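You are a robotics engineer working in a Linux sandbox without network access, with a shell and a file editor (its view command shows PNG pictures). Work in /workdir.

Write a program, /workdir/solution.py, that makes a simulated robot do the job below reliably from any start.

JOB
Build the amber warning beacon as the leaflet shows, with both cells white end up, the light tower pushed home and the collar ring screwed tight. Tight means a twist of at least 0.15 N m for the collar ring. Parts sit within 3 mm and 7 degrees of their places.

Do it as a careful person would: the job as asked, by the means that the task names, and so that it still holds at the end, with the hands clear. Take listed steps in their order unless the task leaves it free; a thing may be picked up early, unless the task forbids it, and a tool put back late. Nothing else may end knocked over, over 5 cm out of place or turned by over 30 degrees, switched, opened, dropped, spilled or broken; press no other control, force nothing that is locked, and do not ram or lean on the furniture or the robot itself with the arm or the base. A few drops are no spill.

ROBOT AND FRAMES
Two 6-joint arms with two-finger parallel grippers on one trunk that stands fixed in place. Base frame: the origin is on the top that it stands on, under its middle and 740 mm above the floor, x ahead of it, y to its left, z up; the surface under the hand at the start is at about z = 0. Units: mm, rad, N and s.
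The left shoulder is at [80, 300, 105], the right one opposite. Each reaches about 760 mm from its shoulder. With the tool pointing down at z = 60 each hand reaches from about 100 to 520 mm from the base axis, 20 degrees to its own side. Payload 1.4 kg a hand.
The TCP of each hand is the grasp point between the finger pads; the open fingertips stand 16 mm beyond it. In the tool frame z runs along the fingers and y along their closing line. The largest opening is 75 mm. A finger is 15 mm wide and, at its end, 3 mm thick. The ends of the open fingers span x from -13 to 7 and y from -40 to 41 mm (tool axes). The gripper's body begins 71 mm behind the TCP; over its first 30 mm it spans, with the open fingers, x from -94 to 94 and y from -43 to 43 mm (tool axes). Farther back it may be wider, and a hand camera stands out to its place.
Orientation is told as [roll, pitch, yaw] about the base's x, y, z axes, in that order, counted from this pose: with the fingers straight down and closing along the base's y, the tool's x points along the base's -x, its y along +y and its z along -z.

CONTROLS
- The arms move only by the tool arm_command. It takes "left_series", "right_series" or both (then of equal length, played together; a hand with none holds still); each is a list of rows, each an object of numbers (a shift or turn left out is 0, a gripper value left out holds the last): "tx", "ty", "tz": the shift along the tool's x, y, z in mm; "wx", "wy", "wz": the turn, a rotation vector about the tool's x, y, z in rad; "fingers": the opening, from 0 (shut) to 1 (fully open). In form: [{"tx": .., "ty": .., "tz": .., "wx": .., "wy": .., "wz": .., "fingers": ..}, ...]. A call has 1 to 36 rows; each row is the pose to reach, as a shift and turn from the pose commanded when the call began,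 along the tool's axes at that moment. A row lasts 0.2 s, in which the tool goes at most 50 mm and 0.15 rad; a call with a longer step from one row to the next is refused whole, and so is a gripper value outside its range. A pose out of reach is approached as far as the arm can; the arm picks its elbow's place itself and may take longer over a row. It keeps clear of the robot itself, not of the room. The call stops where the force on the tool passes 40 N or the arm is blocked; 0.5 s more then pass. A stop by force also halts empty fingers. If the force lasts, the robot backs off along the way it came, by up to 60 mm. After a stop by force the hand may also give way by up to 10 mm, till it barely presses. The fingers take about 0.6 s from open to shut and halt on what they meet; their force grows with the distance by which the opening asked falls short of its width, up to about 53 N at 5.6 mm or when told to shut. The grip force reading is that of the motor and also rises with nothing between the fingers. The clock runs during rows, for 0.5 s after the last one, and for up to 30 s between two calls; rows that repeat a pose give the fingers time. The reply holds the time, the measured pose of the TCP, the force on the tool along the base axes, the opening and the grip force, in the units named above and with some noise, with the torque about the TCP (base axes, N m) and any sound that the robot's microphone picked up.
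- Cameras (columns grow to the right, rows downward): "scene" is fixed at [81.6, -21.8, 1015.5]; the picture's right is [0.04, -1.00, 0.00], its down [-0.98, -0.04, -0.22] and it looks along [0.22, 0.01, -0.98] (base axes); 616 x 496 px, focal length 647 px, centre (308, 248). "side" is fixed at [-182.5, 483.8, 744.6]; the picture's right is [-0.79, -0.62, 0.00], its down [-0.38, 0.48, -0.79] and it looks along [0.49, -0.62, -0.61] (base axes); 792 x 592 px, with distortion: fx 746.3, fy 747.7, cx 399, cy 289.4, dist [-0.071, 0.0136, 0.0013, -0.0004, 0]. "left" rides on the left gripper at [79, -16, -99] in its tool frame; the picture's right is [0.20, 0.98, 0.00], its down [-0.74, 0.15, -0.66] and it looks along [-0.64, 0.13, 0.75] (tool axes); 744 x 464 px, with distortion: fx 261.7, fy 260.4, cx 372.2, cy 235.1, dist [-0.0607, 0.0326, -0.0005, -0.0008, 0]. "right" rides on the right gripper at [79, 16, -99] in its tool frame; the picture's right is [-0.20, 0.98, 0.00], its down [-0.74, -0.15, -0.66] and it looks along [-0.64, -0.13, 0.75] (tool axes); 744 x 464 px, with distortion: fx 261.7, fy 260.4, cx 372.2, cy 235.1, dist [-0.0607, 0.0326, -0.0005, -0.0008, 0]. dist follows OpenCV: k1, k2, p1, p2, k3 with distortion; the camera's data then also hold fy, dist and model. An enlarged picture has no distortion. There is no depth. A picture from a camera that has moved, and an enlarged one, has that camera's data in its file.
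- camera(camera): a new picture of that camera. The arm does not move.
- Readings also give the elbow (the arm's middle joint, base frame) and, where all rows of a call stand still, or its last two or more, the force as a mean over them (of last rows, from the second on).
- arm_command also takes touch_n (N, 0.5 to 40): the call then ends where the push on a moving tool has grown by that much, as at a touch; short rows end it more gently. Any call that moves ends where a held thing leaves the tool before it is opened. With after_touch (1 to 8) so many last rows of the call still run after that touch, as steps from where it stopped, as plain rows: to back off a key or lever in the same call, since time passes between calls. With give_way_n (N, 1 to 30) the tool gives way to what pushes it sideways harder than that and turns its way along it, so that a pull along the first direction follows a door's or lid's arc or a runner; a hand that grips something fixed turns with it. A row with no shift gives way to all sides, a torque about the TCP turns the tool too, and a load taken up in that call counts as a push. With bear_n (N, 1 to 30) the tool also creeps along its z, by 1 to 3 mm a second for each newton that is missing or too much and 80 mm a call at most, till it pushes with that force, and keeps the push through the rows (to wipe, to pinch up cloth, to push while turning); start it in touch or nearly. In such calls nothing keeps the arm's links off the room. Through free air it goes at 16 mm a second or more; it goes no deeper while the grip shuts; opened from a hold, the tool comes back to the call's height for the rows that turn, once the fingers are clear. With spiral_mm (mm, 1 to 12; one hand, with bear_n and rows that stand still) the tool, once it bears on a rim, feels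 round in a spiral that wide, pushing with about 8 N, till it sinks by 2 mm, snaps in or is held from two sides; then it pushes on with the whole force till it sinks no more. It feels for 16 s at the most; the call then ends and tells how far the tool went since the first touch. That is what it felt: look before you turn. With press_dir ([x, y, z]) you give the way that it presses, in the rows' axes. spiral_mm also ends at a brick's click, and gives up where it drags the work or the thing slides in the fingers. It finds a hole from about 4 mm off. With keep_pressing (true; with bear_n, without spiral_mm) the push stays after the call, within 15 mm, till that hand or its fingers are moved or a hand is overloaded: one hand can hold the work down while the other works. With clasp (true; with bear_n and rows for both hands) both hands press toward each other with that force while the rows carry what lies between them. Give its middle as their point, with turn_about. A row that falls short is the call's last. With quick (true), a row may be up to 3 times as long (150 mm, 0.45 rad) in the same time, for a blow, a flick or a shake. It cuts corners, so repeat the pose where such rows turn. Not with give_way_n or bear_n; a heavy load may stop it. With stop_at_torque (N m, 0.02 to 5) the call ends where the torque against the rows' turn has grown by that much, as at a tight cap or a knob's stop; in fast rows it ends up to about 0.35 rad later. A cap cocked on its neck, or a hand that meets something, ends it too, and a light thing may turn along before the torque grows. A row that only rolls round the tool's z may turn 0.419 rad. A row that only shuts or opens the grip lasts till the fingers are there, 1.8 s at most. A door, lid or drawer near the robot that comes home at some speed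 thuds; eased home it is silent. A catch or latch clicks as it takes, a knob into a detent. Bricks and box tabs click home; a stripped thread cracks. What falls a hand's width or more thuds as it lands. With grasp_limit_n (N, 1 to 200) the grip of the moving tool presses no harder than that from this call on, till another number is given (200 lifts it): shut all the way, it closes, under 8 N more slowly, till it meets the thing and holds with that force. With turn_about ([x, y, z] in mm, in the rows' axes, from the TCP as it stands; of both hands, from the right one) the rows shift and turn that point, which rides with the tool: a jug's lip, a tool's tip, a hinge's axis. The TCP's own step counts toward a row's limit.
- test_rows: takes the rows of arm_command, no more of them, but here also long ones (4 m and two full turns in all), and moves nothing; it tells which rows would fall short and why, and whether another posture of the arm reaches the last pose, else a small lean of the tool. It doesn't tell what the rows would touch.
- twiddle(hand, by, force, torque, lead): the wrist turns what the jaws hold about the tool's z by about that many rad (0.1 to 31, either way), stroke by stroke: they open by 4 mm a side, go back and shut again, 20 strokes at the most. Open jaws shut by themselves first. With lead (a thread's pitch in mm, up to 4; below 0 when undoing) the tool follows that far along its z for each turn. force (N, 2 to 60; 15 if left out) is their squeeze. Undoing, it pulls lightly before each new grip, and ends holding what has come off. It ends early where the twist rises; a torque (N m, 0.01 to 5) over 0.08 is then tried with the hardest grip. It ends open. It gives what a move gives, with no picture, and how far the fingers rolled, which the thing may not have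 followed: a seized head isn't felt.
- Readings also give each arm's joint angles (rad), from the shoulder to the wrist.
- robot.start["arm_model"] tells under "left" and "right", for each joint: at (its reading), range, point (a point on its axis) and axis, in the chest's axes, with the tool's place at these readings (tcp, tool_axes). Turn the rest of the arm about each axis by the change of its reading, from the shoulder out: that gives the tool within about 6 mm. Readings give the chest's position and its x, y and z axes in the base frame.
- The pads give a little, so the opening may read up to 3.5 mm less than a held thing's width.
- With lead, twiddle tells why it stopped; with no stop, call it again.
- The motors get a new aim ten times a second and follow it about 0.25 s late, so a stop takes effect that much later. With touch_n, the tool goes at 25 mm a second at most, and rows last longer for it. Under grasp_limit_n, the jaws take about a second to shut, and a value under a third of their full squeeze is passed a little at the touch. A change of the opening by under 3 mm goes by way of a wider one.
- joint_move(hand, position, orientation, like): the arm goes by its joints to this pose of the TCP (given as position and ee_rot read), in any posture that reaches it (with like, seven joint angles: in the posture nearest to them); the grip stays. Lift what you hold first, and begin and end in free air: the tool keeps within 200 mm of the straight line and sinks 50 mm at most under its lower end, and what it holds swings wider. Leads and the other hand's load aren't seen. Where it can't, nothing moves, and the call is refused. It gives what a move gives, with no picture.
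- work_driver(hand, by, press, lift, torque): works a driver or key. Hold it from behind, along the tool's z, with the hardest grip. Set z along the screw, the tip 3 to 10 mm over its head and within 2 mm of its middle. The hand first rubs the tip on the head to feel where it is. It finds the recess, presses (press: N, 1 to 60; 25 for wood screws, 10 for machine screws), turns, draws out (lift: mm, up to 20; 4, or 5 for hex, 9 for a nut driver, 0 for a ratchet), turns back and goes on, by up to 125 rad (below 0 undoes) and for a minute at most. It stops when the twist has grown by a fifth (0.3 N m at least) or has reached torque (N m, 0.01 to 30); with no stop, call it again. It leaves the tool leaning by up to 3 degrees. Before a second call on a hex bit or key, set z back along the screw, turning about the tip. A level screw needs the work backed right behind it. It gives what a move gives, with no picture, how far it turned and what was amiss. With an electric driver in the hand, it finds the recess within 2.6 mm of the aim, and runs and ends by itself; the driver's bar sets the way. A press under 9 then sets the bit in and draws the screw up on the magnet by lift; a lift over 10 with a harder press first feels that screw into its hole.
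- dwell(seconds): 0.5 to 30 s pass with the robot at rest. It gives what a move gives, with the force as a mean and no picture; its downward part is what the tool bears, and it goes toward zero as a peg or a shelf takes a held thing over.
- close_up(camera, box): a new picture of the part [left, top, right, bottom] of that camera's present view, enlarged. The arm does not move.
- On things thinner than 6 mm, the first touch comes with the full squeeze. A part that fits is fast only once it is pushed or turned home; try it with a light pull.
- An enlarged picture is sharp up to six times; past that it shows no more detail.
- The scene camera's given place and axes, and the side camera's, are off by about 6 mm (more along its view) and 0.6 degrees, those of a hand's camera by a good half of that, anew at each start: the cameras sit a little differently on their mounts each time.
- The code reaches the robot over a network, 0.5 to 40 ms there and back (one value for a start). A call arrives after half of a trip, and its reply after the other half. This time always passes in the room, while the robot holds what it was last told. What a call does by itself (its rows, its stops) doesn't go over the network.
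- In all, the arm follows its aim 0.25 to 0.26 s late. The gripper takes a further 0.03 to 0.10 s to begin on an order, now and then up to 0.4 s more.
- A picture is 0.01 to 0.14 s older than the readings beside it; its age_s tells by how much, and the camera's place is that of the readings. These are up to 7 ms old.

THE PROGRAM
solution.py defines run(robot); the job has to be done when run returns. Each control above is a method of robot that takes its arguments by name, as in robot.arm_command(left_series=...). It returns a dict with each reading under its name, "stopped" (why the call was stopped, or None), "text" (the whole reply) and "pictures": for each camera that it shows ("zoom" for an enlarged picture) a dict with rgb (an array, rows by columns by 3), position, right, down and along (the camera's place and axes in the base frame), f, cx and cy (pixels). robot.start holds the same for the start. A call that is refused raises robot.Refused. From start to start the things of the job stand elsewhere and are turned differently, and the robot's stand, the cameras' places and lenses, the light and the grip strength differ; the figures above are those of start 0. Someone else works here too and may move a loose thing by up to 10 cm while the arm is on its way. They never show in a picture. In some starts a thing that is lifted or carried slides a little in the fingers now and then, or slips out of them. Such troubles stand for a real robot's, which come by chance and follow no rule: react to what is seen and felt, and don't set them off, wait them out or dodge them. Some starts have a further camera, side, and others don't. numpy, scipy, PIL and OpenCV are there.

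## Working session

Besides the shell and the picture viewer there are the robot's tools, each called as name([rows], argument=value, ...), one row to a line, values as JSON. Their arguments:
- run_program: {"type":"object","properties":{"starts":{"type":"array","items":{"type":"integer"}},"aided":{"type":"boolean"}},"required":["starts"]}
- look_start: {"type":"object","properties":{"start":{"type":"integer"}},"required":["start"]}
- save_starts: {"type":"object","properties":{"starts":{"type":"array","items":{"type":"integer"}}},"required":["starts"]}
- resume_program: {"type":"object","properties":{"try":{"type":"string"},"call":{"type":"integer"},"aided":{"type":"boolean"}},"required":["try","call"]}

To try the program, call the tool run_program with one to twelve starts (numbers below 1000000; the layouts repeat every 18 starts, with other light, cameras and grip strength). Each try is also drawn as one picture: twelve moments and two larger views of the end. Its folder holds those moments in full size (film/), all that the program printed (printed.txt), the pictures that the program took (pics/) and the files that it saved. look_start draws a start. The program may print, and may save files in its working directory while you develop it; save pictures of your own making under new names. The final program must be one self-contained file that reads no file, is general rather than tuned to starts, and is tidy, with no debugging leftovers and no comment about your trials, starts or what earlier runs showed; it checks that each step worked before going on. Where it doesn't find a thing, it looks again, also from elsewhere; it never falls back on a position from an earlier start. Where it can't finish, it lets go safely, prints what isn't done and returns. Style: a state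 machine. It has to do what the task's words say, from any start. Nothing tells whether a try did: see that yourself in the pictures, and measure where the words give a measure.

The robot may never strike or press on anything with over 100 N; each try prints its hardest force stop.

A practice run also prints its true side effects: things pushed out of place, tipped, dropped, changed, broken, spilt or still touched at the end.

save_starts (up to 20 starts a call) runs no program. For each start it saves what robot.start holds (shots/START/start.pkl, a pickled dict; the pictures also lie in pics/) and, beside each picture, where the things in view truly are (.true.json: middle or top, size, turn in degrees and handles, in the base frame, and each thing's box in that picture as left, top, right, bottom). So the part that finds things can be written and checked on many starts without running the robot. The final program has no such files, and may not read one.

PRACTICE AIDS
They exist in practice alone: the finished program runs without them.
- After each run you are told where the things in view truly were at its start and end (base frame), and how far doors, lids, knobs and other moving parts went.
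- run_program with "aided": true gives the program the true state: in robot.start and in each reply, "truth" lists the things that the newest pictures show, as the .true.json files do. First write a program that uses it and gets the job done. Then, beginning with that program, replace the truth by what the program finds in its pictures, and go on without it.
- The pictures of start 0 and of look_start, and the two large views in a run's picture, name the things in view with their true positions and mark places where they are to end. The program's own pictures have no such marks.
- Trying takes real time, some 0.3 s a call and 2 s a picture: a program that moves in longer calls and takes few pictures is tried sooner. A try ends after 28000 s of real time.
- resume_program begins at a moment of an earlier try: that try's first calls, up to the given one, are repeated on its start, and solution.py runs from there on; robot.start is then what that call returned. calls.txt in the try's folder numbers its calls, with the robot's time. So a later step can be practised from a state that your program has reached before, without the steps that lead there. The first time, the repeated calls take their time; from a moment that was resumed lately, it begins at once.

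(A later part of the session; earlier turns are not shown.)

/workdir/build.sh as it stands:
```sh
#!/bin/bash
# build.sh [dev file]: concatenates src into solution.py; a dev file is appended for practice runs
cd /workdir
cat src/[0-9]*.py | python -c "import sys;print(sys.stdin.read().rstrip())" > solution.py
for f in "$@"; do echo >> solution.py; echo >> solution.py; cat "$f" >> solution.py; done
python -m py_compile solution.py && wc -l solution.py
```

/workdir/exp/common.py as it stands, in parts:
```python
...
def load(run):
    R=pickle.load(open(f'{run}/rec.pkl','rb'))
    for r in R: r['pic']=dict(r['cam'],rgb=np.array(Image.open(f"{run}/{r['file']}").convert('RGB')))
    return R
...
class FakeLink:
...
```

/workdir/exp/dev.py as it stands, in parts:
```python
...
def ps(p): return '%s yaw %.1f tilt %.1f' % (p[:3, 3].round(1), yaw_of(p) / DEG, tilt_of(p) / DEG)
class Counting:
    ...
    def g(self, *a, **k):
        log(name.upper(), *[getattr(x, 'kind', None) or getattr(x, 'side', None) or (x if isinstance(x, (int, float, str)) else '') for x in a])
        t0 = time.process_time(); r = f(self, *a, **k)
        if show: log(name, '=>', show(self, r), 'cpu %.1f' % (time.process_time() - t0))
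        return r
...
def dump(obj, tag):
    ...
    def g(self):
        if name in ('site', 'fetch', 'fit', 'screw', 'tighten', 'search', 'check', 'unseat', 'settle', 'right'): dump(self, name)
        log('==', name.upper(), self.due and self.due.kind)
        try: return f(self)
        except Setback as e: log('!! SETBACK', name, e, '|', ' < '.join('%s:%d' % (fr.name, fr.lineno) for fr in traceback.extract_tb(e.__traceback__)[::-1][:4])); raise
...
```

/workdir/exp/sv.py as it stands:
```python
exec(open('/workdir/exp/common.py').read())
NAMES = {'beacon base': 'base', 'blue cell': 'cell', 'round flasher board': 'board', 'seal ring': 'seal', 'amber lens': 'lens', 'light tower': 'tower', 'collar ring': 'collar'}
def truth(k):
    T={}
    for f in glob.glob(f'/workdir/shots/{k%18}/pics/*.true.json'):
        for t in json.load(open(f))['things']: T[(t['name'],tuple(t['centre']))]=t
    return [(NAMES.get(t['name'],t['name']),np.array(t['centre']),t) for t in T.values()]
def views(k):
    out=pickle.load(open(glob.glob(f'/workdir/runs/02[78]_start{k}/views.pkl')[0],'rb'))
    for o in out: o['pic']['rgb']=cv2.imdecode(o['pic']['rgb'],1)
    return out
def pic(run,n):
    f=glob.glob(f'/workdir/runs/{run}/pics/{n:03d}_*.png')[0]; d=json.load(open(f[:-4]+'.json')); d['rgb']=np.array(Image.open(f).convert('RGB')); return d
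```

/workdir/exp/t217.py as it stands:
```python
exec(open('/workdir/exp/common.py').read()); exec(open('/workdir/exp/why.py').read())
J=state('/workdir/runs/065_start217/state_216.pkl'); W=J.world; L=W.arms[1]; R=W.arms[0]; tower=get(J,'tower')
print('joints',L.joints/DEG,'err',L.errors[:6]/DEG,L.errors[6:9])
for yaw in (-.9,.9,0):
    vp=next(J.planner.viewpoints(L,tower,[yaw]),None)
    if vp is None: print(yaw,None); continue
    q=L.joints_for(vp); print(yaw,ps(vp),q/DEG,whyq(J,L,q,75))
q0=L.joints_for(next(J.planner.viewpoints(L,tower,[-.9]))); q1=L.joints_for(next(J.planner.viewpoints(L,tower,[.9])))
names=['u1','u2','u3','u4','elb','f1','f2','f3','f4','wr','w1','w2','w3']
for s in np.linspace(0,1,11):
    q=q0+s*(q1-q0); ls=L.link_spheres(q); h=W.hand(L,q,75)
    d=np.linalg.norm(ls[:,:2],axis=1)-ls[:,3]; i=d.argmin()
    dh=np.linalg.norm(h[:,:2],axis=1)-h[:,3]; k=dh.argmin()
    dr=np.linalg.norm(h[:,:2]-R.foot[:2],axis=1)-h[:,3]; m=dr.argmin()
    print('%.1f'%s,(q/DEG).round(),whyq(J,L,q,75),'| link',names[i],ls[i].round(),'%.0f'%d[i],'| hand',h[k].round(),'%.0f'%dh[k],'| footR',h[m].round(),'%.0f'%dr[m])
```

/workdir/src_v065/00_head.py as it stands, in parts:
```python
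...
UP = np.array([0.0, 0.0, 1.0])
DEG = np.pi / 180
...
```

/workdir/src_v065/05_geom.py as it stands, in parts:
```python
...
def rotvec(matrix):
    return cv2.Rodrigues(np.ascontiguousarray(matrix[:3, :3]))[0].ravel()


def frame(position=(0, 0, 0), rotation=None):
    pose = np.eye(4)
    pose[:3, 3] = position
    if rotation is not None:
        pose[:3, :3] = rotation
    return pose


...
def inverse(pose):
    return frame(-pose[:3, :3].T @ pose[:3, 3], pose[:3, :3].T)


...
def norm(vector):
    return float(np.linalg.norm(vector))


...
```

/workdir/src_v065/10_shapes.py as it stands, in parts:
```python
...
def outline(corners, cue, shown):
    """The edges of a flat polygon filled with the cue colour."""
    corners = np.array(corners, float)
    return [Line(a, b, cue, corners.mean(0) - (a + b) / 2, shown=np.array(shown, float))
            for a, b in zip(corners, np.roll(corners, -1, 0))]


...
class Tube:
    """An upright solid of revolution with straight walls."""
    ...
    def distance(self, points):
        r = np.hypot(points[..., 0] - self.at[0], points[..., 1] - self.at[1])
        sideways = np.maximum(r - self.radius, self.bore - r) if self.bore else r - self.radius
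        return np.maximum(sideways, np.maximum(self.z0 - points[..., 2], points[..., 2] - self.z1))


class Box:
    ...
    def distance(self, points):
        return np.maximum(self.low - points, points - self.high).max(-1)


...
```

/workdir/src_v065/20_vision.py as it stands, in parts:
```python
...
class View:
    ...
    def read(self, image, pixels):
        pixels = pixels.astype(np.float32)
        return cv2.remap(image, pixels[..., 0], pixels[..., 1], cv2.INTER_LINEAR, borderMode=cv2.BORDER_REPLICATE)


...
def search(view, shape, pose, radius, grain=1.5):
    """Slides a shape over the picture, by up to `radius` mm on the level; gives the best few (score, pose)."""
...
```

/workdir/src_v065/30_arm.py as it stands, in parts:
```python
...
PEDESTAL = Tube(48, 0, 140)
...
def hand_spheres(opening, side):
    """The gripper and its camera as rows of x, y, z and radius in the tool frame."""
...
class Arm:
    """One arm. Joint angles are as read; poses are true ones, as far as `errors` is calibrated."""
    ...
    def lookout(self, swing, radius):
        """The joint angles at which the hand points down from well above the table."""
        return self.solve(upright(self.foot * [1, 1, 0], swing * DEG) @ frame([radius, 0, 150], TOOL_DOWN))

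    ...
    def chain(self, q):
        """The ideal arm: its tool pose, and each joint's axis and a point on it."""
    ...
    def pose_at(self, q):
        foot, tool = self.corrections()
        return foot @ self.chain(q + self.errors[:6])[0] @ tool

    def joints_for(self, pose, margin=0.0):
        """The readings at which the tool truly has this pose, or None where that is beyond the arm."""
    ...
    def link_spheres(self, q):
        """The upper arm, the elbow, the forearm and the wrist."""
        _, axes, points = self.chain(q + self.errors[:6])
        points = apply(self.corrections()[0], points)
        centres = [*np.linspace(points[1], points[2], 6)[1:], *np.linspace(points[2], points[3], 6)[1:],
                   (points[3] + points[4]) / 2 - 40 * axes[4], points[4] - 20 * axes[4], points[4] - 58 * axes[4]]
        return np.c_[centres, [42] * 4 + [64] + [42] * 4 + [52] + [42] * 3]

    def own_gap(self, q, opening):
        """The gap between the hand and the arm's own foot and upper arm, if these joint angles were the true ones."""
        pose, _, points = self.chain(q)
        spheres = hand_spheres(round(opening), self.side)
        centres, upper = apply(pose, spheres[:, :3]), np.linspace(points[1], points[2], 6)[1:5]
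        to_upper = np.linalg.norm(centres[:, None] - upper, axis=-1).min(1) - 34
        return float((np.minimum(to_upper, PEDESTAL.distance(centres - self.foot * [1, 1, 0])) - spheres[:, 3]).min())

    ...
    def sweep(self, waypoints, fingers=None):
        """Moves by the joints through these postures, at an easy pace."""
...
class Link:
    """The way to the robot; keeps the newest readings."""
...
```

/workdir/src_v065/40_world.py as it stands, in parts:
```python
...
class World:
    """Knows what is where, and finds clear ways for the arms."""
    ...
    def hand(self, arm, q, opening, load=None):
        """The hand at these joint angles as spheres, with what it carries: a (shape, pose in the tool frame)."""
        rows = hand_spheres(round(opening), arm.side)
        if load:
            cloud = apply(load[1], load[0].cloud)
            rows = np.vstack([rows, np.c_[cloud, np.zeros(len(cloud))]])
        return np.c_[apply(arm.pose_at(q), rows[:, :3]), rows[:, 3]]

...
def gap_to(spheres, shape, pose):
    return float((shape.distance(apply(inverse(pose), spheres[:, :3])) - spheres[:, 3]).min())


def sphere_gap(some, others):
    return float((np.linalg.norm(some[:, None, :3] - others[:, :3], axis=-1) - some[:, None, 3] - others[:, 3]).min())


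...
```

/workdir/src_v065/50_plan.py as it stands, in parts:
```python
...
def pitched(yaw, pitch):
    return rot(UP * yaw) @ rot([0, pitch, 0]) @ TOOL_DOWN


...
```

View /workdir/pics/m1.png

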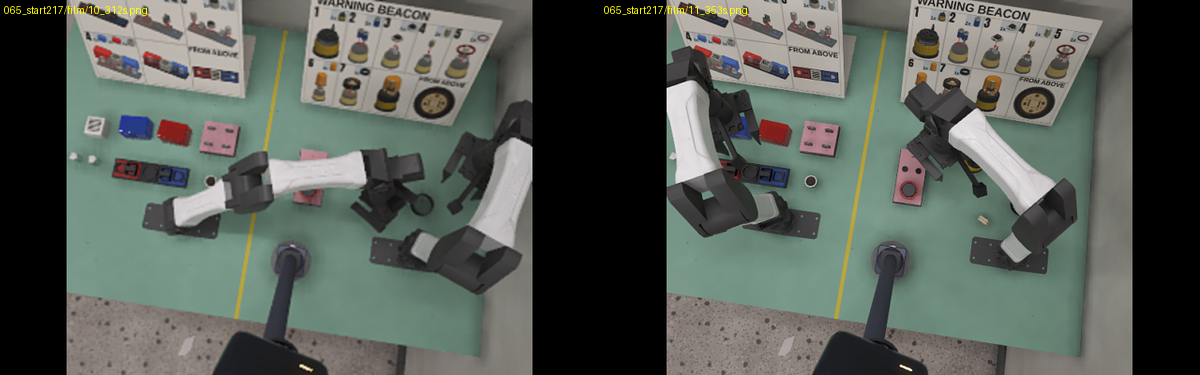

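```bash
cd /workdir && sed -i 's/q1=L.joints_for(next(J.planner.viewpoints(L,tower,\[.9\])))/q1=L.joints_for(next(J.planner.viewpoints(L,tower,[0])))/' exp/t217.py && cat >> exp/t217.py <<'EOF'
print('right idle',R.idle/DEG, 'R.joints', R.joints/DEG)
for s in np.linspace(0,1,11):
    q=q0+s*(q1-q0); ls=L.link_spheres(q); h=W.hand(L,q,75); body=np.vstack([h,ls]); body=body[body[:,3]>0]
    P=W.parked[R]; D=np.linalg.norm(body[:,None,:3]-P[:,:3],axis=-1)-body[:,None,3]-P[:,3]; i,j=np.unravel_index(D.argmin(),D.shape)
    print('%.1f'%s,D.min().round(),body[i].round(),P[j].round(), 'tool',ps(L.pose_at(q)))
EOF
python exp/t217.py; grep -h "meet the robot" runs/06[25]_*/log.txt runs/058_*/log.txt runs/046_*/log.txt | wc -l; grep -c "meet the robot" runs/06[25]_*/log.txt runs/058_*/log.txt runs/046_*/log.txt | grep -v ":0"
```

```text
joints [-75.59  41.39  62.71  49.71  27.39  47.18] err [-0.27 -0.17  1.21  1.47 -0.8  -0.65] [12.67  2.85 -2.75]
-0.9 [ 155.  -204.7   66.1] yaw -132.8 tilt 145.0 [-74.68  43.49  58.42  54.76  30.57  52.81] other 21 tower 36
0.9 None
0 [ 134.5 -186.3   58.5] yaw -81.3 tilt 130.0 [-82.68  19.35 107.6    0.24  -0.09  -1.  ] tower 30 footR 35
0.0 [-75.  43.  58.  55.  31.  53.] other 21 tower 36 | link elb [122. 107. 294.  64.] 99 | hand [ 151. -135.  136.   15.] 187 | footR [  99. -210.  171.    0.] 99
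0.1 [-75.  41.  63.  49.  28.  47.] other 27 tower 32 | link elb [118. 115. 301.  64.] 100 | hand [ 143. -136.  133.   15.] 182 | footR [  97. -214.  167.    0.] 93
0.2 [-76.  39.  68.  44.  24.  42.] other 29 tower 29 | link f2 [136.  24. 301.  42.] 96 | hand [ 135. -136.  129.   15.] 177 | footR [  96. -219.  164.    0.] 89
0.3 [-77.  36.  73.  38.  21.  37.] other 26 tower 27 | link f2 [130.  33. 303.  42.] 92 | hand [ 127. -137.  126.   15.] 172 | footR [  94. -222.  162.    0.] 86
0.4 [-78.  34.  78.  33.  18.  31.] other 25 tower 28 | link f2 [125.  41. 305.  42.] 89 | hand [ 119. -137.  123.   15.] 166 | footR [  94. -224.  160.    0.] 83
0.5 [-79.  31.  83.  27.  15.  26.] other 25 footR 29 | link f3 [128.   2. 296.  42.] 87 | hand [ 111. -137.  120.   15.] 161 | footR [  93. -224.  160.    0.] 83
0.6 [-79.  29.  88.  22.  12.  21.] other 25 footR 28 | link f3 [122.  12. 295.  42.] 81 | hand [156. -64.  83.  21.] 147 | footR [  67. -218.  158.    0.] 82
0.7 [-80.  27.  93.  17.   9.  15.] other 27 holder 27 | link f3 [116.  23. 294.  42.] 77 | hand [141. -60.  78.  21.] 132 | footR [  68. -218.  160.    0.] 82
0.8 [-81.  24.  98.  11.   6.  10.] tower 29 footR 30 | link f3 [111.  34. 292.  42.] 74 | hand [126. -57.  72.  21.] 117 | footR [  69. -217.  162.    0.] 83
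0.9 [-82.  22. 103.   6.   3.   4.] tower 29 holder 30 | link f4 [112.   0. 272.  42.] 70 | hand [111. -54.  66.  21.] 103 | footR [  70. -214.  166.    0.] 87
1.0 [-83.  19. 108.   0.  -0.  -1.] tower 30 footR 35 | link wr [112. -32. 247.  52.] 64 | hand [ 97. -52.  61.  21.] 89 | footR [  73. -209.  170.    0.] 92
right idle [-22.   -12.42 109.97  82.45  -0.     0.  ] R.joints [-22.09 -12.46 109.96  82.38   0.23  -0.09]
0.0 46.0 [ 209. -214.  248.   42.] [ 236. -317.  235.   20.] tool [ 155.  -204.7   66.1] yaw -132.8 tilt 145.0
0.1 52.0 [ 201. -210.  249.   42.] [ 236. -317.  235.   20.] tool [ 154.4 -205.3   63.3] yaw -124.9 tilt 145.6
0.2 54.0 [ 117. -207.  177.   15.] [  68. -303.  157.   42.] tool [ 153.3 -205.4   61. ] yaw -116.8 tilt 145.6
0.3 51.0 [ 115. -208.  175.   15.] [  68. -303.  157.   42.] tool [ 151.8 -205.    59.1] yaw -108.8 tilt 145.1
0.4 50.0 [ 113. -208.  173.   15.] [  68. -303.  157.   42.] tool [ 150.  -204.1   57.6] yaw -101.5 tilt 144.1
0.5 50.0 [  87. -199.  170.   15.] [  68. -303.  157.   42.] tool [ 147.9 -202.6   56.5] yaw -95.2 tilt 142.5
0.6 50.0 [  85. -198.  170.   15.] [  68. -303.  157.   42.] tool [ 145.5 -200.6   55.9] yaw -90.1 tilt 140.6
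0.7 52.0 [  84. -197.  171.   15.] [  68. -303.  157.   42.] tool [ 142.9 -198.    55.8] yaw -86.2 tilt 138.3
0.8 55.0 [  83. -194.  172.   15.] [  68. -303.  157.   42.] tool [ 140.2 -194.8   56.2] yaw -83.5 tilt 135.7
0.9 60.0 [  83. -189.  174.   15.] [  68. -303.  157.   42.] tool [ 137.4 -190.9   57.1] yaw -81.9 tilt 133.0
1.0 67.0 [  83. -182.  177.   15.] [  68. -303.  157.   42.] tool [ 134.5 -186.3   58.5] yaw -81.3 tilt 130.0
19
runs/062_start199/log.txt:1
runs/065_start206/log.txt:1
runs/065_start209/log.txt:2
runs/065_start211/log.txt:1
runs/065_start217/log.txt:6
runs/058_start188/log.txt:1
runs/058_start193/log.txt:1
runs/046_start170/log.txt:1
runs/046_start175/log.txt:1
runs/046_start181/log.txt:4
```

```bash
cd /workdir && cat exp/e7.py; ls -d runs/034* runs/033* | head -20; grep -h "meet the robot" runs/06[25]_*/log.txt runs/058_*/log.txt runs/046_*/log.txt | cut -c1-40 | sort | awk '{print $4}' | uniq -c; for r in 062_start199 065_start206 065_start209 065_start211 058_start188 058_start193 046_start170 046_start175 046_start181; do echo $r; grep -A1 "meet the robot" runs/$r/log.txt | grep SETBACK | cut -c1-200; done
```

```text
import pickle
def run(robot):
    link = Link(robot); arm = Arm(link, 'right'); out = []
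    for swing, z, pitch, yaw in itertools.product((0,), (10, 50, 90, 130), (20, 0, -15, -30, -45, -60, -75), (0, 45, 90, -90)):
        rs = np.linspace(400, 60, 35); rows = []; poses = []
        for r in rs:
            p = upright(arm.foot * [1, 1, 0], swing * DEG) @ frame([r, 0, z], rot([0, pitch * DEG, 0]) @ rot(UP * yaw * DEG) @ TOOL_DOWN)
            step = inverse(arm.command) @ p; poses.append(p)
            rows.append(dict(zip(("tx", "ty", "tz", "wx", "wy", "wz"), map(float, (*step[:3, 3], *rotvec(step))))))
        try: t = robot.test_rows(right_series=rows)['text']
        except robot.Refused as e: t = 'REFUSED ' + str(e)
        out.append((swing, z, pitch, yaw, poses, t))
    pickle.dump(out, open('out.pkl', 'wb')); print(out[30][:4], out[30][-1][:1500])
runs/033_start109
runs/033_start110
runs/033_start111
runs/033_start112
runs/033_start113
runs/033_start114
runs/033_start115
runs/033_start116
runs/034_start0
      6 r
      2 l
      2 r
      6 l
      1 r
      2 l
062_start199
[199 414s] !! SETBACK fetch the left arm did not get there: it fell short | sweep:800 < travel:1169 < surround:1991 < pick:2007
065_start206
[154 250s] !! SETBACK fetch the right arm did not get there: it fell short | sweep:800 < travel:1174 < surround:2005 < pick:2021
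065_start209
[156 312s] !! SETBACK fetch the left hand did not get there: it fell short | glide:838 < surround:2012 < pick:2021 < g:2669
[160 317s] !! SETBACK fetch the left hand did not get there: it fell short | glide:838 < surround:2012 < pick:2021 < g:2669
065_start211
[219 321s] !! SETBACK fetch the right arm did not get there: it fell short | sweep:800 < travel:1174 < surround:2005 < pick:2021
058_start188
[148 260s] !! SETBACK fetch the right arm did not get there: it fell short | sweep:800 < travel:1169 < surround:1970 < pick:1986
058_start193
[165 269s] !! SETBACK fetch the right arm did not get there: it fell short | sweep:800 < travel:1169 < surround:1970 < pick:1986
046_start170
[125 215s] !! SETBACK fetch the right arm did not get there: it fell short | sweep:778 < travel:1125 < surround:1872 < pick:1888
046_start175
[181 267s] !! SETBACK fetch the right arm did not get there: it fell short | sweep:778 < travel:1125 < surround:1872 < pick:1888
046_start181
[103 193s] !! SETBACK fetch the right arm did not get there: it fell short | sweep:778 < travel:1125 < surround:1872 < pick:1888
[109 199s] !! SETBACK fetch the right hand did not get there: it fell short | glide:808 < surround:1881 < pick:1888 < g:2497
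[209 377s] !! SETBACK fetch the left arm did not get there: it fell short | sweep:778 < travel:1125 < surround:1872 < pick:1888
```

```bash
cd /workdir && python -c "
import pickle
o=pickle.load(open('runs/034_start0/out.pkl','rb'))
for k in (0,30,60,100): print(o[k][:4], o[k][-1][:900]); print()
"; cat runs/034_start0/calls.txt | tail -3; cat exp/dry.py | head -30
```

```text
(0, 10, 20, 0) right hand would fall short: row 1, 2, 3, 4, 29, 30, 31, 32, 33, 34, 35 (row 1: joint 4 at its end (1 is at the shoulder); short by 51.0 mm and 0.14 rad; no clear posture reaches the last pose from here; it does with the tool turned by [-0.349, 0.367, 0.122] rad about the base axes)

(0, 50, 20, 90) right hand would fall short: row 1, 2, 3, 4, 5, 31, 32, 33, 34, 35 (row 1: joint 4 at its end (1 is at the shoulder); short by 49.0 mm and 0.855 rad; no clear posture reaches the last pose from here)

(0, 90, 0, 0) right hand would fall short: row 30, 31, 32, 33, 34, 35 (row 30: the arm would meet the robot's body; short by 4.0 mm and 0.0 rad; no clear posture reaches the last pose from here; it does with the tool turned by [-0.524, 0.0, 0.0] rad about the base axes)

(0, 130, -45, 0) right hand would fall short: row 21, 22, 23, 24, 25, 26, 27, 28, 29, 30, 31, 32, 33, 34, 35 (row 21: the arm would meet the robot's body; short by 4.0 mm and 0.0 rad; no clear posture reaches the last pose from here)

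110 1.8 s test_rows
111 1.8 s test_rows
112 1.8 s test_rows
# planning-only dry run: python exp/dry.py layouts seeds [nudge]
exec(open('/workdir/exp/sv.py').read())
import traceback
NAMES['parts holder']='holder'
if not os.path.exists('exp/errors.pkl'):
    E=[]
    for r in sorted(glob.glob('runs/03[35]_start*')):
        f=sorted(glob.glob(r+'/state_*.pkl'),key=lambda s:int(s.split('_')[-1][:-4]))
        E.append(state(f[min(6,len(f)-1)]).world.arms[0].errors)
    pickle.dump(E,open('exp/errors.pkl','wb'))
ERR=pickle.load(open('exp/errors.pkl','rb'))
class Bot:
    Refused=ValueError
    def __init__(s,k): s.start=pickle.load(open(f'/workdir/shots/{k}/start.pkl','rb'))
def set_pose(arm,T):
    R=T[:3,:3]@TOOL_DOWN; from scipy.spatial.transform import Rotation as Ro
    arm.link.reply={**arm.link.reply,arm.side+'_position':list(T[:3,3]),arm.side+'_ee_rot':list(Ro.from_matrix(R).as_euler('xyz'))}; arm.command=arm.reading
ST=dict(rows=0)
def play(self,path,fingers=None,adapt=True,**o):
    set_pose(self,self.chain(path[-1])[0]); ST['rows']+=len(path)
    if fingers is not None: self.link.reply[self.side+'_width']=float(fingers)
Arm.play=play
Arm.find_fingers=lambda s: s.mount_fixes.append(np.zeros(6))
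Arm.straining=lambda s,q,*a: q
def look(self,arm,*parts,astray=0):
    for p in parts: p.margin=0.0
    return [p.pose for p in parts]
Hands.look=look
def close(self,arm,width=49.7,force=0): self.link.reply[arm.side+'_width']=(ST.pop('w',None) or width)-0.5
pick0=Hands.pick
```

```bash
cd /workdir && cat > exp/e14.py <<'EOF'
import pickle
def run(robot):
    link = Link(robot); arms = [Arm(link, 'right'), Arm(link, 'left')]; out = []; g = np.random.default_rng(1)
    for arm, s in zip(arms, (-1, 1)): arm.sweep([arm.lookout(s * 22, 170)])
    for arm, other in (arms, arms[::-1]):
        for name, goal in (('own', arm.foot), ('pole', np.zeros(3)), ('other', other.foot)):
            n = 0
            for _ in range(20000):
                a = g.uniform(-70, 70) * DEG if name != 'other' else np.sign(arm.foot[1]) * g.uniform(10, 100) * DEG
                d = np.array([np.cos(a), np.sin(a), 0]); z = g.uniform(8, 130)
                turn = pitched(g.uniform(-np.pi, np.pi), g.uniform(-50, 20) * DEG)
                poses = [frame(goal * [1, 1, 0] + d * r + UP * z, turn) for r in np.linspace(260, 50, 36)]
                qs = [arm.joints_for(p, 2 * DEG) for p in poses]
                k = next((i for i, q in enumerate(qs) if q is None), 36)
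                if k < 20 or arm.own_gap(qs[0], 75) < 25: continue
                rows = []
                for p in poses[:k]:
                    step = inverse(arm.command) @ p
                    rows.append(dict(zip(("tx", "ty", "tz", "wx", "wy", "wz"), map(float, (*step[:3, 3], *rotvec(step))))))
                try: t = robot.test_rows(**{arm.side + '_series': rows})['text']
                except robot.Refused as e: t = 'REFUSED ' + str(e)
                out.append((arm.side, name, qs[:k], other.joints, t)); n += 1
                if n >= 130: break
    pickle.dump(out, open('out.pkl', 'wb')); print(len(out), out[30][-1][:500], list(robot.test_rows(right_series=[dict(tx=1.0)]).items()))
EOF
./build.sh exp/e14.py
```

```text
2637 solution.py
```

run_program(starts=[217], aided=true)

```text
start 217: the program ran to its end; ended at 32 s after 783 calls; force stops 0; side effects: none; picture: runs/066_start217/film.png
truly, at the start (base frame, mm): beacon base middle [350.0, -79.0, 37.0], turned -96.0 degrees; blue cell middle [337.0, 73.0, 14.0], turned 13.0 degrees; blue cell middle [76.0, -56.0, 14.0], turned 52.0 degrees; round flasher board middle [205.0, -156.0, 6.0], turned 84.0 degrees; seal ring middle [187.0, -19.0, 27.0], turned 90.0 degrees; amber lens middle [351.0, -281.0, 31.0], turned 155.0 degrees; light tower middle [138.0, -224.0, 7.0], turned 155.0 degrees; collar ring middle [196.0, -319.0, 10.0], turned -163.0 degrees; flasher board middle [316.0, 264.0, 21.0], turned -90.0 degrees; flasher board middle [316.0, 216.0, 21.0], turned -90.0 degrees; red lens middle [288.0, 360.0, 22.0], turned -94.0 degrees; parts holder middle [293.0, 240.0, 10.0], turned -90.0 degrees; leaflet middle [517.0, 405.0, 133.0], turned -90.0 degrees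; flasher board middle [272.0, 264.0, 21.0], turned -90.0 degrees; flasher board middle [272.0, 216.0, 21.0], turned -90.0 degrees; leaflet middle [525.0, -171.0, 133.0], turned -91.0 degrees
truly, at the end (base frame, mm): beacon base middle [350.0, -79.0, 37.0], turned -96.0 degrees; blue cell middle [337.0, 73.0, 14.0], turned 13.0 degrees; blue cell middle [76.0, -56.0, 14.0], turned 52.0 degrees; round flasher board middle [205.0, -156.0, 6.0], turned 84.0 degrees; seal ring middle [187.0, -19.0, 27.0], turned 90.0 degrees; amber lens middle [351.0, -281.0, 31.0], turned 155.0 degrees; light tower middle [138.0, -224.0, 7.0], turned 155.0 degrees; collar ring middle [196.0, -319.0, 10.0], turned -163.0 degrees; red lens middle [288.0, 360.0, 22.0], turned -94.0 degrees; light bar base middle [173.0, 405.0, 16.0], turned -90.0 degrees; flasher board middle [272.0, 264.0, 21.0], turned -90.0 degrees; flasher board middle [316.0, 264.0, 21.0], turned -90.0 degrees; speaker middle [173.0, 240.0, 9.0], turned 90.0 degrees; parts holder middle [293.0, 240.0, 10.0], turned -90.0 degrees; flasher board middle [272.0, 216.0, 21.0], turned -90.0 degrees; flasher board middle [316.0, 216.0, 21.0], turned -90.0 degrees
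780 right hand would fall short: row 26, 27 (row 26: the arm would meet the robot's body; short by 5.0 mm and 0.0 rad; no clear posture reaches the last pose from here) [('stopped', None), ('text', 'every row is in reach'), ('every row is in reach', ''), ('truth', [{'name': 'beacon base', 'centre': [350.0, -79.0, 37.0], 'size': [59.0, 59.0, 74.0], 'yaw': -96.0, 'tilt': 0, 'foot_top_z': [0.0, 74.0]}, {'name': 'blue cell', 'centre': [337.0, 73.0, 14.0], 'size': [15.0, 15.0, 27.0], 'yaw': 13.0, 'tilt': 0, 'foot_top_z': [0.0, 27.0]}, {'name': 'blue cell', 'centre': [76.0, -56.0, 14.0], 'size': [15.0, 15.0, 27.0], 'yaw': 52.0, 'tilt': 0, 'foot_top_z': [0.0, 27.0]}, {'name': 'round flasher board', 'centre': [205.0, -156.0, 6.0], 'size': [36.0, 36.0, 12.0], 'yaw': 84.0, 'tilt': 0, 'foot_top_z': [0.0, 12.0]}, {'name': 'seal ring', 'centre': [187.0, -19.0, 27.0], 'size': [50.0, 50.0, 4.0], 'yaw': 90.0, 'tilt': 0, 'foot_top_z': [25.0, 29.0]}, {'name': 'amber lens', 'centre': [351.0, -281.0, 31.0], 'size': [50.0, 50.0, 62.0], 'yaw': 155.0, 'tilt': 0, 'foot_top_z': [0.0, 62.0]}, {'name': 'light tower', 'centre': [138.0, -224.0, 7.0], 'size': [13.0, 13.0, 32.0], 'yaw': 155.0, 'tilt': 90, 'foot_top_z': [0.0, 13.0]}, {'name': 'collar ring', 'centre': [196.0, -319.0, 10.0], 'size': [59.0, 59.0, 20.0], 'yaw': -163.0, 'tilt': 0, 'foot_top_z': [0.0, 20.0]}, {'name': 'red lens', 'centre': [288.0, 360.0, 22.0], 'size': [74.0, 50.0, 44.0], 'yaw': -94.0, 'tilt': 0, 'foot_top_z': [0.0, 44.0]}, {'name': 'light bar base', 'centre': [173.0, 405.0, 16.0], 'size': [202.0, 54.0, 31.0], 'yaw': -90.0, 'tilt': 0, 'foot_top_z': [0.0, 31.0]}, {'name': 'flasher board', 'centre': [272.0, 264.0, 21.0], 'size': [21.0, 6.0, 34.0], 'yaw': -90.0, 'tilt': 2, 'foot_top_z': [4.0, 38.0]}, {'name': 'flasher board', 'centre':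 [316.0, 264.0, 21.0], 'size': [21.0, 6.0, 34.0], 'yaw': -90.0, 'tilt': 2, 'foot_top_z': [4.0, 38.0]}, {'name': 'speaker', 'centre': [173.0, 240.0, 9.0], 'size': [31.0, 31.0, 18.0], 'yaw': 90.0, 'tilt': 0, 'foot_top_z': [0.0, 18.0]}, {'name': 'parts holder', 'centre': [293.0, 240.0, 10.0], 'size': [96.0, 88.0, 20.0], 'yaw': -90.0, 'tilt': 0, 'foot_top_z': [0.0, 20.0]}, {'name': 'flasher board', 'centre': [272.0, 216.0, 21.0], 'size': [21.0, 6.0, 34.0], 'yaw': -90.0, 'tilt': 2, 'foot_top_z': [4.0, 38.0]}, {'name': 'flasher board', 'centre': [316.0, 216.0, 21.0], 'size': [21.0, 6.0, 34.0], 'yaw': -90.0, 'tilt': 2, 'foot_top_z': [4.0, 38.0]}]), ('pictures', {})]
```

```bash
cd /workdir && cat > exp/a66.py <<'EOF'
exec(open('/workdir/exp/common.py').read())
import re
O=pickle.load(open('runs/066_start217/out.pkl','rb'))
link=FakeLink(1); arms={'right':Arm(link,'right'),'left':Arm(link,'left')}
W=World([arms['right'],arms['left']])
D=[]
why=collections.Counter()
for side,name,qs,qo,t in O:
    arm=arms[side]; other=arms['left' if side=='right' else 'right']
    m=re.search(r'\(row (\d+): ([^;]*);',t)
    if not m: why[name,'ok']+=1; D.append((side,name,qs,qo,None)); continue
    why[name,m.group(2)[:30],int(m.group(1))==1]+=1
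    if 'meet' in m.group(2) and int(m.group(1))>1: D.append((side,name,qs,qo,int(m.group(1))-1))
print(why)
def gaps(side,q,qo):
    arm=arms[side]; other=arms['left' if side=='right' else 'right']
    hand,links=W.hand(arm,q,75),arm.link_spheres(q); body=np.vstack([hand,links])
    return dict(own=arm.own_gap(q,75)-12,pole=gap_to(body,W.fixtures[0].shape,W.fixtures[0].pose),foot=min(gap_to(hand,f.shape,f.pose) for f in W.fixtures[1:]),other=sphere_gap(body[body[:,3]>0],other.outline(qo))-25)
pickle.dump(D,open('exp/a66.pkl','wb'))
for name in ('own','pole','other'):
    v=[];free=[]
    for side,n,qs,qo,k in D:
        if n!=name: continue
        if k is not None: v.append(min(gaps(side,qs[k],qo).values()))
        else: free.append(min(gaps(side,qs[-1],qo).values()))
    print(name,len(v),'room at first refusal pct',np.percentile(v,[0,10,25,50,75,90,97,100]).round(),'| never refused',len(free),np.percentile(free,[0,10,50]).round())
EOF
python exp/a66.py
```

```text
Counter({('own', "the arm would meet the robot's", False): 228, ('pole', "the arm would meet the robot's", False): 194, ('other', 'the arm would meet the other a', False): 76, ('other', "the arm would meet the robot's", True): 67, ('other', "the arm would meet the robot's", False): 59, ('pole', 'ok'): 35, ('own', 'ok'): 29, ('other', 'ok'): 26, ('pole', 'joint 6 at its end (1 is at th', True): 19, ('other', 'joint 6 at its end (1 is at th', True): 17, ('pole', "the arm would meet the robot's", True): 11, ('other', 'joint 4 at its end (1 is at th', True): 11, ('other', 'joint 4, 6 at its end (1 is at', True): 4, ('own', 'joint 6 at its end (1 is at th', True): 2, ('own', "the arm would meet the robot's", True): 1, ('pole', 'the arm would meet the other a', False): 1})
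own 228 room at first refusal pct [-28. -18. -12.  -7.  -1.   4.  15.  37.] | never refused 29 [-15.  -8.   1.]
pole 195 room at first refusal pct [-62. -35. -27. -18. -11.  -5.  -2.  16.] | never refused 35 [-51. -35. -18.]
other 135 room at first refusal pct [-42. -34. -26. -17.  -4.   6.  18.  27.] | never refused 26 [-31. -21. -12.]
```

```bash
cd /workdir && cat > exp/a66b.py <<'EOF'
exec(open('/workdir/exp/a66.py').read().split("pickle.dump")[0])
T={(s,n,id(qs)):t for s,n,qs,qo,t in O}
for side,n,qs,qo,k in D:
    if k is None: continue
    g=gaps(side,qs[k],qo)
    if min(g.values())>1:
        arm=arms[side]; other=arms['left' if side=='right' else 'right']; f=arm.foot if n=='own' else other.foot if n=='other' else np.zeros(3)
        h=W.hand(arm,qs[k],75); hs=hand_spheres(75,side); d=PEDESTAL.distance(h[:,:3]-f*[1,1,0])-h[:,3]; i=d.argmin()
        print(side[0],n,T[side,n,id(qs)].split(': the arm would meet')[1][:12],{a:round(b) for a,b in g.items()},(qs[k]/DEG).round(),'near',hs[i].round(),(h[i,:3]-f*[1,1,0]).round())
EOF
python exp/a66b.py | cut -c1-220
```

```text
Counter({('own', "the arm would meet the robot's", False): 228, ('pole', "the arm would meet the robot's", False): 194, ('other', 'the arm would meet the other a', False): 76, ('other', "the arm would meet the robot's", 
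r own  the robot's {'own': 36, 'pole': 86, 'foot': 38, 'other': 312} [ 71. -44. 156.  27.  28.  28.] near [  55.    0. -122.   16.] [ 16. 111. 100.]
r own  the robot's {'own': 12, 'pole': 148, 'foot': 24, 'other': 369} [-64. -20. 139.  69.  -5.  33.] near [  7. -59. -45.   0.] [ 21. -69. 102.]
r own  the robot's {'own': 24, 'pole': 117, 'foot': 10, 'other': 339} [-66. -28. 147.  53.   9.  45.] near [  0. -50. -85.  15.] [ 24. -96. 112.]
r own  the robot's {'own': 2, 'pole': 102, 'foot': 14, 'other': 326} [-63. -33. 143.  68.   8.  84.] near [-21. -50. -85.  15.] [ 41. -66. 139.]
r own  the robot's {'own': 16, 'pole': 97, 'foot': 19, 'other': 322} [-63. -34. 152.  45.  13.  37.] near [  55.    0. -122.   16.] [ 79. -47. 112.]
r own  the robot's {'own': 9, 'pole': 72, 'foot': 21, 'other': 338} [ 42. -29. 150.  57.  11.  83.] near [-21. -50. -85.  15.] [ 61.  57. 102.]
r own  the robot's {'own': 2, 'pole': 110, 'foot': 14, 'other': 323} [ 60. -21. 147.  59.   6. -50.] near [  7.  64. -62.   0.] [39. 48. 86.]
r own  the robot's {'own': 3, 'pole': 152, 'foot': 15, 'other': 374} [-59. -20. 130.  83.  -5.  20.] near [  7. -40.  16.   0.] [ 29. -56.  89.]
r own  the robot's {'own': 22, 'pole': 83, 'foot': 15, 'other': 291} [ 67. -15. 145.  54.   5. -51.] near [  7.  64. -62.   0.] [39. 72. 77.]
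r own  the robot's {'own': 2, 'pole': 160, 'foot': 14, 'other': 401} [-18. -37. 138.  76.   1.  24.] near [  7. -38. -62.   0.] [ 52. -33. 147.]
r own  the robot's {'own': 2, 'pole': 119, 'foot': 14, 'other': 355} [ 26. -32. 147.  65.  12.  90.] near [-21. -50. -85.  15.] [ 67.  39. 122.]
r own  the robot's {'own': 2, 'pole': 177, 'foot': 14, 'other': 402} [ 12. -31. 148.  64.  21.  93.] near [-21. -50. -85.  15.] [ 76.  12. 114.]
r own  the robot's {'own': 3, 'pole': 180, 'foot': 15, 'other': 405} [ -9. -26. 145.  68. -16.  67.] near [-21. -50. -85.  15.] [ 77.  13. 131.]
r own  the robot's {'own': 18, 'pole': 37, 'foot': 17, 'other': 305} [ 60. -23. 146.  62.  17. 105.] near [-62. -50. -85.  15.] [ 69.  63. 120.]
r own  the robot's {'own': 14, 'pole': 80, 'foot': 13, 'other': 307} [ 62. -21. 145.  55.  -2. -43.] near [  87.   17. -108.   21.] [ 93.  17. 128.]
r own  the robot's {'own': 2, 'pole': 153, 'foot': 14, 'other': 377} [-33. -29. 153.  57.  -2.  86.] near [-42. -50. -85.  15.] [ 65. -40.  94.]
r own  the robot's {'own': 28, 'pole': 164, 'foot': 8, 'other': 381} [-83. -16. 146.  54.  -8.  64.] near [  7. -64. -62.   0.] [ 41. -78.  79.]
r own  the robot's {'own': 3, 'pole': 181, 'foot': 15, 'other': 393} [ 38. -32. 148.  63.  14. -94.] near [-83.  50. -85.  15.] [ 52.  58. 115.]
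r own  the robot's {'own': 37, 'pole': 169, 'foot': 11, 'other': 386} [-91. -15. 147.  51. -10.  73.] near [  0. -50. -85.  15.] [  40. -105.   96.]
r own  the robot's {'own': 4, 'pole': 142, 'foot': 16, 'other': 409} [ 16. -18. 139.  71.  -8.  33.] near [  7. -55. -35.   0.] [62. 17. 93.]
r own  the robot's {'own': 37, 'pole': 147, 'foot': 37, 'other': 364} [-83. -20. 148.  48. -13. 108.] near [-83. -50. -85.  15.] [  12. -112.   90.]
r own  the robot's {'own': 2, 'pole': 157, 'foot': 14, 'other': 378} [-62. -18. 142.  67. -13.  48.] near [  7. -64. -62.   0.] [ 44. -43. 112.]
r own  the robot's {'own': 5, 'pole': 164, 'foot': 17, 'other': 370} [  8. -32. 146.  65. -18.  93.] near [-83. -50. -85.  15.] [ 80.   2. 120.]
r own  the robot's {'own': 12, 'pole': 154, 'foot': 24, 'other': 378} [-37. -26. 141.  69.  11. -69.] near [  0.  50. -85.  15.] [ 39. -78. 149.]
r pole  the robot's {'own': 34, 'pole': 85, 'foot': 16, 'other': 310} [ 56. -23. 149.  47. -26. -74.] near [-94. -38. -62.   0.] [115. -75. 109.]
r other  the robot's {'own': 247, 'pole': 57, 'foot': 25, 'other': 12} [ 78.  34.  80.  30. -16. -21.] near [-86.  64. -62.   0.] [ 12. -72. 164.]
r other  the other a {'own': 253, 'pole': 67, 'foot': 14, 'other': 5} [ 76.  39.  69.  33. -32. -33.] near [-5. 38. 16.  0.] [ 32. -52.  84.]
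r other  the robot's {'own': 255, 'pole': 41, 'foot': 16, 'other': 4} [80. 49. 64. 35. 30. 38.] near [  0.  50. -85.  15.] [ 84. -45.  88.]
r other  the robot's {'own': 229, 'pole': 24, 'foot': 15, 'other': 23} [84. 30. 92. 29. -5. -9.] near [-94.  38. -62.   0.] [ -0. -81. 128.]
r other  the robot's {'own': 239, 'pole': 22, 'foot': 12, 'other': 54} [ 83.  20. 115.  -3.  -4.  -3.] near [-94.  64. -62.   0.] [ -15. -107.  144.]
r other  the robot's {'own': 171, 'pole': 11, 'foot': 24, 'other': 6} [82. 45. 66. 65.  2. 23.] near [-94.  64. -62.   0.] [ 42. -59.  90.]
r other  the robot's {'own': 228, 'pole': 37, 'foot': 23, 'other': 2} [82. 44. 67. 56. 16. 52.] near [-21.  50. -85.  15.] [ 49. -89. 105.]
r other  the other a {'own': 235, 'pole': 42, 'foot': 12, 'other': 2} [ 81.  44.  70.  49. -20. -48.] near [-94. -38. -62.   0.] [ 44. -41. 108.]
r other  the robot's {'own': 244, 'pole': 54, 'foot': 5, 'other': 18} [ 78.  37.  85.  28. -28. -40.] near [-94. -38. -62.   0.] [ 64. -49. 124.]
r other  the robot's {'own': 193, 'pole': 46, 'foot': 6, 'other': 2} [ 79.  47.  63.  52.  -5. -16.] near [-94.  64. -62.   0.] [ 20. -51. 100.]
r other  the robot's {'own': 243, 'pole': 30, 'foot': 14, 'other': 3} [83. 33. 89. 26. 12. 19.] near [-94.  64. -62.   0.] [ 49. -43. 126.]
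l own  the robot's {'own': 4, 'pole': 75, 'foot': 16, 'other': 316} [-38. -31. 148.  63.   7. -92.] near [-62.  50. -85.  15.] [ 66. -43. 119.]
l own  the robot's {'own': 16, 'pole': 151, 'foot': 28, 'other': 370} [-45. -23. 151.  54. -13.  79.] near [-42. -50. -85.  15.] [ 72. -55.  91.]
l own  the robot's {'own': 24, 'pole': 157, 'foot': 5, 'other': 380} [  48.  -20.  148.   58.  -31. -100.] near [-21.  50. -85.  15.] [55. 83. 96.]
l own  the robot's {'own': 3, 'pole': 150, 'foot': 15, 'other': 379} [ 29. -34. 131.  84.   0. -19.] near [ 7. 38. 16.  0.] [44. 46. 99.]
l own  the robot's {'own': 32, 'pole': 47, 'foot': 13, 'other': 275} [-78. -15. 148.  51.  -9.  70.] near [  0. -50. -85.  15.] [ 56. -91.  93.]
l own  the robot's {'own': 7, 'pole': 42, 'foot': 19, 'other': 304} [ -59.  -29.  143.   68.  -10. -104.] near [-62.  50. -85.  15.] [ 58. -58. 139.]
l own  the robot's {'own': 21, 'pole': 126, 'foot': 33, 'other': 349} [-57. -45. 155.  42. -30. -43.] near [  55.    0. -122.   16.] [ 18. -95. 102.]
l own  the robot's {'own': 2, 'pole': 160, 'foot': 14, 'other': 384} [ 35. -25. 141.  68.   5. -51.] near [  7.  64. -62.   0.] [ 55.  28. 119.]
l own  the robot's {'own': 3, 'pole': 176, 'foot': 15, 'other': 417} [ 11. -32. 147.  63.  10.  81.] near [  0. -50. -85.  15.] [ 69.  35. 117.]
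l own  the robot's {'own': 3, 'pole': 180, 'foot': 15, 'other': 421} [ 10. -33. 148.  59. -17. -71.] near [  0.  50. -85.  15.] [ 77.  13. 113.]
l own  the robot's {'own': 2, 'pole': 176, 'foot': 14, 'other': 438} [ -1. -27. 134.  79.   2. -20.] near [ 7. 40. 16.  0.] [61. 12. 77.]
l own  the robot's {'own': 15, 'pole': 191, 'foot': 21, 'other': 412} [ 60. -10. 143.  61.   9. -34.] near [  7.  59. -45.   0.] [37. 66. 69.]
l own  the robot's {'own': 8, 'pole': 158, 'foot': 20, 'other': 383} [ 32. -28. 143.  69. -13.  73.] near [-21. -50. -85.  15.] [ 54.  63. 141.]
l own  the robot's {'own': 3, 'pole': 158, 'foot': 15, 'other': 385} [ 28. -31. 149.  61.  -5. -78.] near [  0.  50. -85.  15.] [ 77.  12. 112.]
l own  the robot's {'own': 3, 'pole': 167, 'foot': 15, 'other': 395} [ -2. -29. 151.  58.  -1. -76.] near [-21.  50. -85.  15.] [ 77. -11. 103.]
l own  the robot's {'own': 11, 'pole': 194, 'foot': 29, 'other': 429} [ 58.  -6. 132.  73.   4. -12.] near [  87.  -17. -108.   21.] [ 77.  31. 190.]
l own  the robot's {'own': 16, 'pole': 164, 'foot': 28, 'other': 385} [ 55. -17. 135.  72.   4. -21.] near [  87.  -17. -108.   21.] [ 82.   4. 189.]
l own  the robot's {'own': 2, 'pole': 157, 'foot': 14, 'other': 381} [ 30. -31. 148.  59.   7.  61.] near [  0. -50. -85.  15.] [ 65.  41. 115.]
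l own  the robot's {'own': 2, 'pole': 136, 'foot': 14, 'other': 360} [ 49. -27. 143.  66.   1. -39.] near [  0.  50. -85.  15.] [ 42.  65. 134.]
l pole  the robot's {'own': 29, 'pole': 53, 'foot': 16, 'other': 262} [-75.  -8. 143.  56. -12.  48.] near [ -50.    0. -120.   44.] [111. 125. 118.]
l other  the robot's {'own': 167, 'pole': 36, 'foot': 9, 'other': 3} [-79.  54.  50.  65.   4.  23.] near [-94. -64. -62.   0.] [14. 55. 94.]
l other  the robot's {'own': 202, 'pole': 50, 'foot': 40, 'other': 22} [-79.  44.  58.  78.   5. -88.] near [  7. -64. -62.   0.] [ 37.  79. 127.]
l other  the robot's {'own': 241, 'pole': 14, 'foot': 17, 'other': 33} [-84.  21. 109.   3.  -9.  -9.] near [-94. -64. -62.   0.] [ 14.  83. 152.]
l other  the robot's {'own': 248, 'pole': 66, 'foot': 21, 'other': 23} [-76.  35.  83.  26.  25.  30.] near [-94. -38. -62.   0.] [ 37.  72. 155.]
l other  the robot's {'own': 244, 'pole': 39, 'foot': 42, 'other': 27} [-81.  25.  95.  19.  24.  25.] near [-5. 38. 16.  0.] [55. 71. 64.]
l other  the robot's {'own': 241, 'pole': 60, 'foot': 22, 'other': 8} [-77.  43.  66.  47.  27.  45.] near [-94. -38. -62.   0.] [ 17.  75. 152.]
l other  the robot's {'own': 248, 'pole': 39, 'foot': 20, 'other': 5} [-81.  28.  94.  15.  -1.  -2.] near [-77. -64. -62.   0.] [ 23.  64. 156.]
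l other  the robot's {'own': 241, 'pole': 31, 'foot': 18, 'other': 49} [-83.  21. 110.   3.  13.  12.] near [-94. -38. -62.   0.] [ -8. 108. 153.]
l other  the robot's {'own': 207, 'pole': 47, 'foot': 6, 'other': 29} [-77.  51.  58.  73.   4. -70.] near [  7. -64. -62.   0.] [37. 81. 75.]
l other  the robot's {'own': 228, 'pole': 7, 'foot': 30, 'other': 13} [-87.  28.  88.  31.   4.   6.] near [-94. -38. -62.   0.] [-25.  74. 166.]
l other  the robot's {'own': 237, 'pole': 28, 'foot': 31, 'other': 26} [-83.  23.  97.  23.  -2.  -2.] near [-94. -64. -62.   0.] [  4.  79. 169.]
l other  the robot's {'own': 244, 'pole': 26, 'foot': 8, 'other': 17} [-83.  29. 101.  11.  -8. -10.] near [-94. -64. -62.   0.] [ 30.  63. 121.]
l other  the robot's {'own': 240, 'pole': 41, 'foot': 16, 'other': 11} [-81.  34.  83.  34.  20.  33.] near [-94.  38. -62.   0.] [ 56.  52. 140.]
l other  the robot's {'own': 244, 'pole': 36, 'foot': 33, 'other': 4} [-79.  54.  48.  54. -35. -53.] near [  87.  -17. -108.   21.] [34. 96. 66.]
```

```bash
cd /workdir && cat > exp/a66c.py <<'EOF'
exec(open('/workdir/exp/a66.py').read().split("pickle.dump")[0])
from scipy.optimize import least_squares
T={id(qs):t for s,n,qs,qo,t in O}
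S=[]
for side,n,qs,qo,k in D:
    if k is None or n=='pole' or 'other arm' in T[id(qs)]: continue
    arm=arms[side]; other=arms['left' if side=='right' else 'right']; f=arm.foot if n=='own' else other.foot
    q=(qs[k]+qs[k-1])/2
    g=gaps(side,q,qo)
    if g['pole']<-5: continue
    h=W.hand(arm,q,75); hs=hand_spheres(75,side)
    pose,_,points=arm.chain(q); upper=np.linspace(points[1],points[2],6)[1:5]
    up=(np.linalg.norm(h[:,None,:3]-upper,axis=-1).min(1)-34-h[:,3]).min()
    S.append((side,n,np.c_[h[:,:3]-f*[1,1,0],h[:,3]],up,q,frame(-f*[1,1,0])@pose))
pickle.dump(S,open('exp/a66c.pkl','wb'))
def boxd(p,lo,hi):
    d=np.maximum(lo-p,p-hi); return np.linalg.norm(np.maximum(d,0),axis=-1)+np.minimum(d.max(-1),0)
def model(x,s):
    h=s[2]; b=(boxd(h[:,:3],np.array([-48,-x[1],0]),np.array([x[0],x[1],x[2]]))-h[:,3]).min()-x[3]
    t=(Tube(x[4],0,x[5]).distance(h[:,:3])-h[:,3]).min()
    return np.array([b,t,s[3]-x[6]])
r=least_squares(lambda x:[model(x,s).min() for s in S],[28,102,100,10,55,140,10],loss='soft_l1',f_scale=3,diff_step=.01)
print(r.x,len(S),np.percentile(r.fun,[0,3,10,25,50,75,90,97,100]).round(1),collections.Counter(int(model(r.x,s).argmin()) for s in S))
for s,f in zip(S,r.fun):
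    if f>14: print(s[0],s[1],model(r.x,s).round(),(s[4]/DEG).round())
EOF
python exp/a66c.py | tail -30| cut -c1-220
```

```text
Counter({('own', "the arm would meet the robot's", False): 228, ('pole', "the arm would meet the robot's", False): 194, ('other', 'the arm would meet the other a', False): 76, ('other', "the arm would meet the robot's", 
[151.94 273.68 144.52 -72.11  53.83 137.97  -5.13] 281 [-19.5 -13.8  -8.   -1.6   0.1   1.1   4.1   7.6  12.4] Counter({0: 157, 1: 114, 2: 10})
```

```bash
cd /workdir && cat > exp/a66d.py <<'EOF'
exec(open('/workdir/exp/a66.py').read().split("pickle.dump")[0])
import matplotlib; matplotlib.use('Agg'); import matplotlib.pyplot as plt
T={id(qs):t for s,n,qs,qo,t in O}
fig,ax=plt.subplots(2,3,figsize=(15,9))
for row,name in enumerate(('other','own')):
    P=[]
    for side,n,qs,qo,k in D:
        if n!=name: continue
        arm=arms[side]; other=arms['left' if side=='right' else 'right']; f=arm.foot if n=='own' else other.foot
        q=qs[k-1] if k is not None else qs[-1]
        h=W.hand(arm,q,75); p=h[:,:3]-f*[1,1,0]; p[:,1]*=1 if side=='left' else -1
        P.append(np.c_[p,h[:,3]])
    P=np.vstack(P)
    for a,(lo,hi) in zip(ax[row],((30,75),(75,125),(125,175))):
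        m=(P[:,2]>lo)&(P[:,2]<hi)&(np.abs(P[:,:2]).max(1)<150); Q=P[m]
        r=np.linalg.norm(Q[:,:2],axis=1,keepdims=True); Q2=Q[:,:2]*(1-Q[:,3:]/r)
        a.plot(Q2[:,0],Q2[:,1],'.',ms=1.5); a.set_aspect('equal'); a.set_title(f'{name} z {lo}-{hi}'); a.grid(); a.set_xlim(-60,150); a.set_ylim(-150,150)
plt.tight_layout(); plt.savefig('pics/m1.png',dpi=70)
EOF
python exp/a66d.py | tail -1 | cut -c1-100
```

```text
Counter({('own', "the arm would meet the robot's", False): 228, ('pole', "the arm would meet the robTraceback (most recent call last):
  File "/workdir/exp/a66d.py", line 2, in <module>
    import matplotlib; matplotlib.use('Agg'); import matplotlib.pyplot as plt
    ^^^^^^^^^^^^^^^^^
ModuleNotFoundError: No module named 'matplotlib'
```

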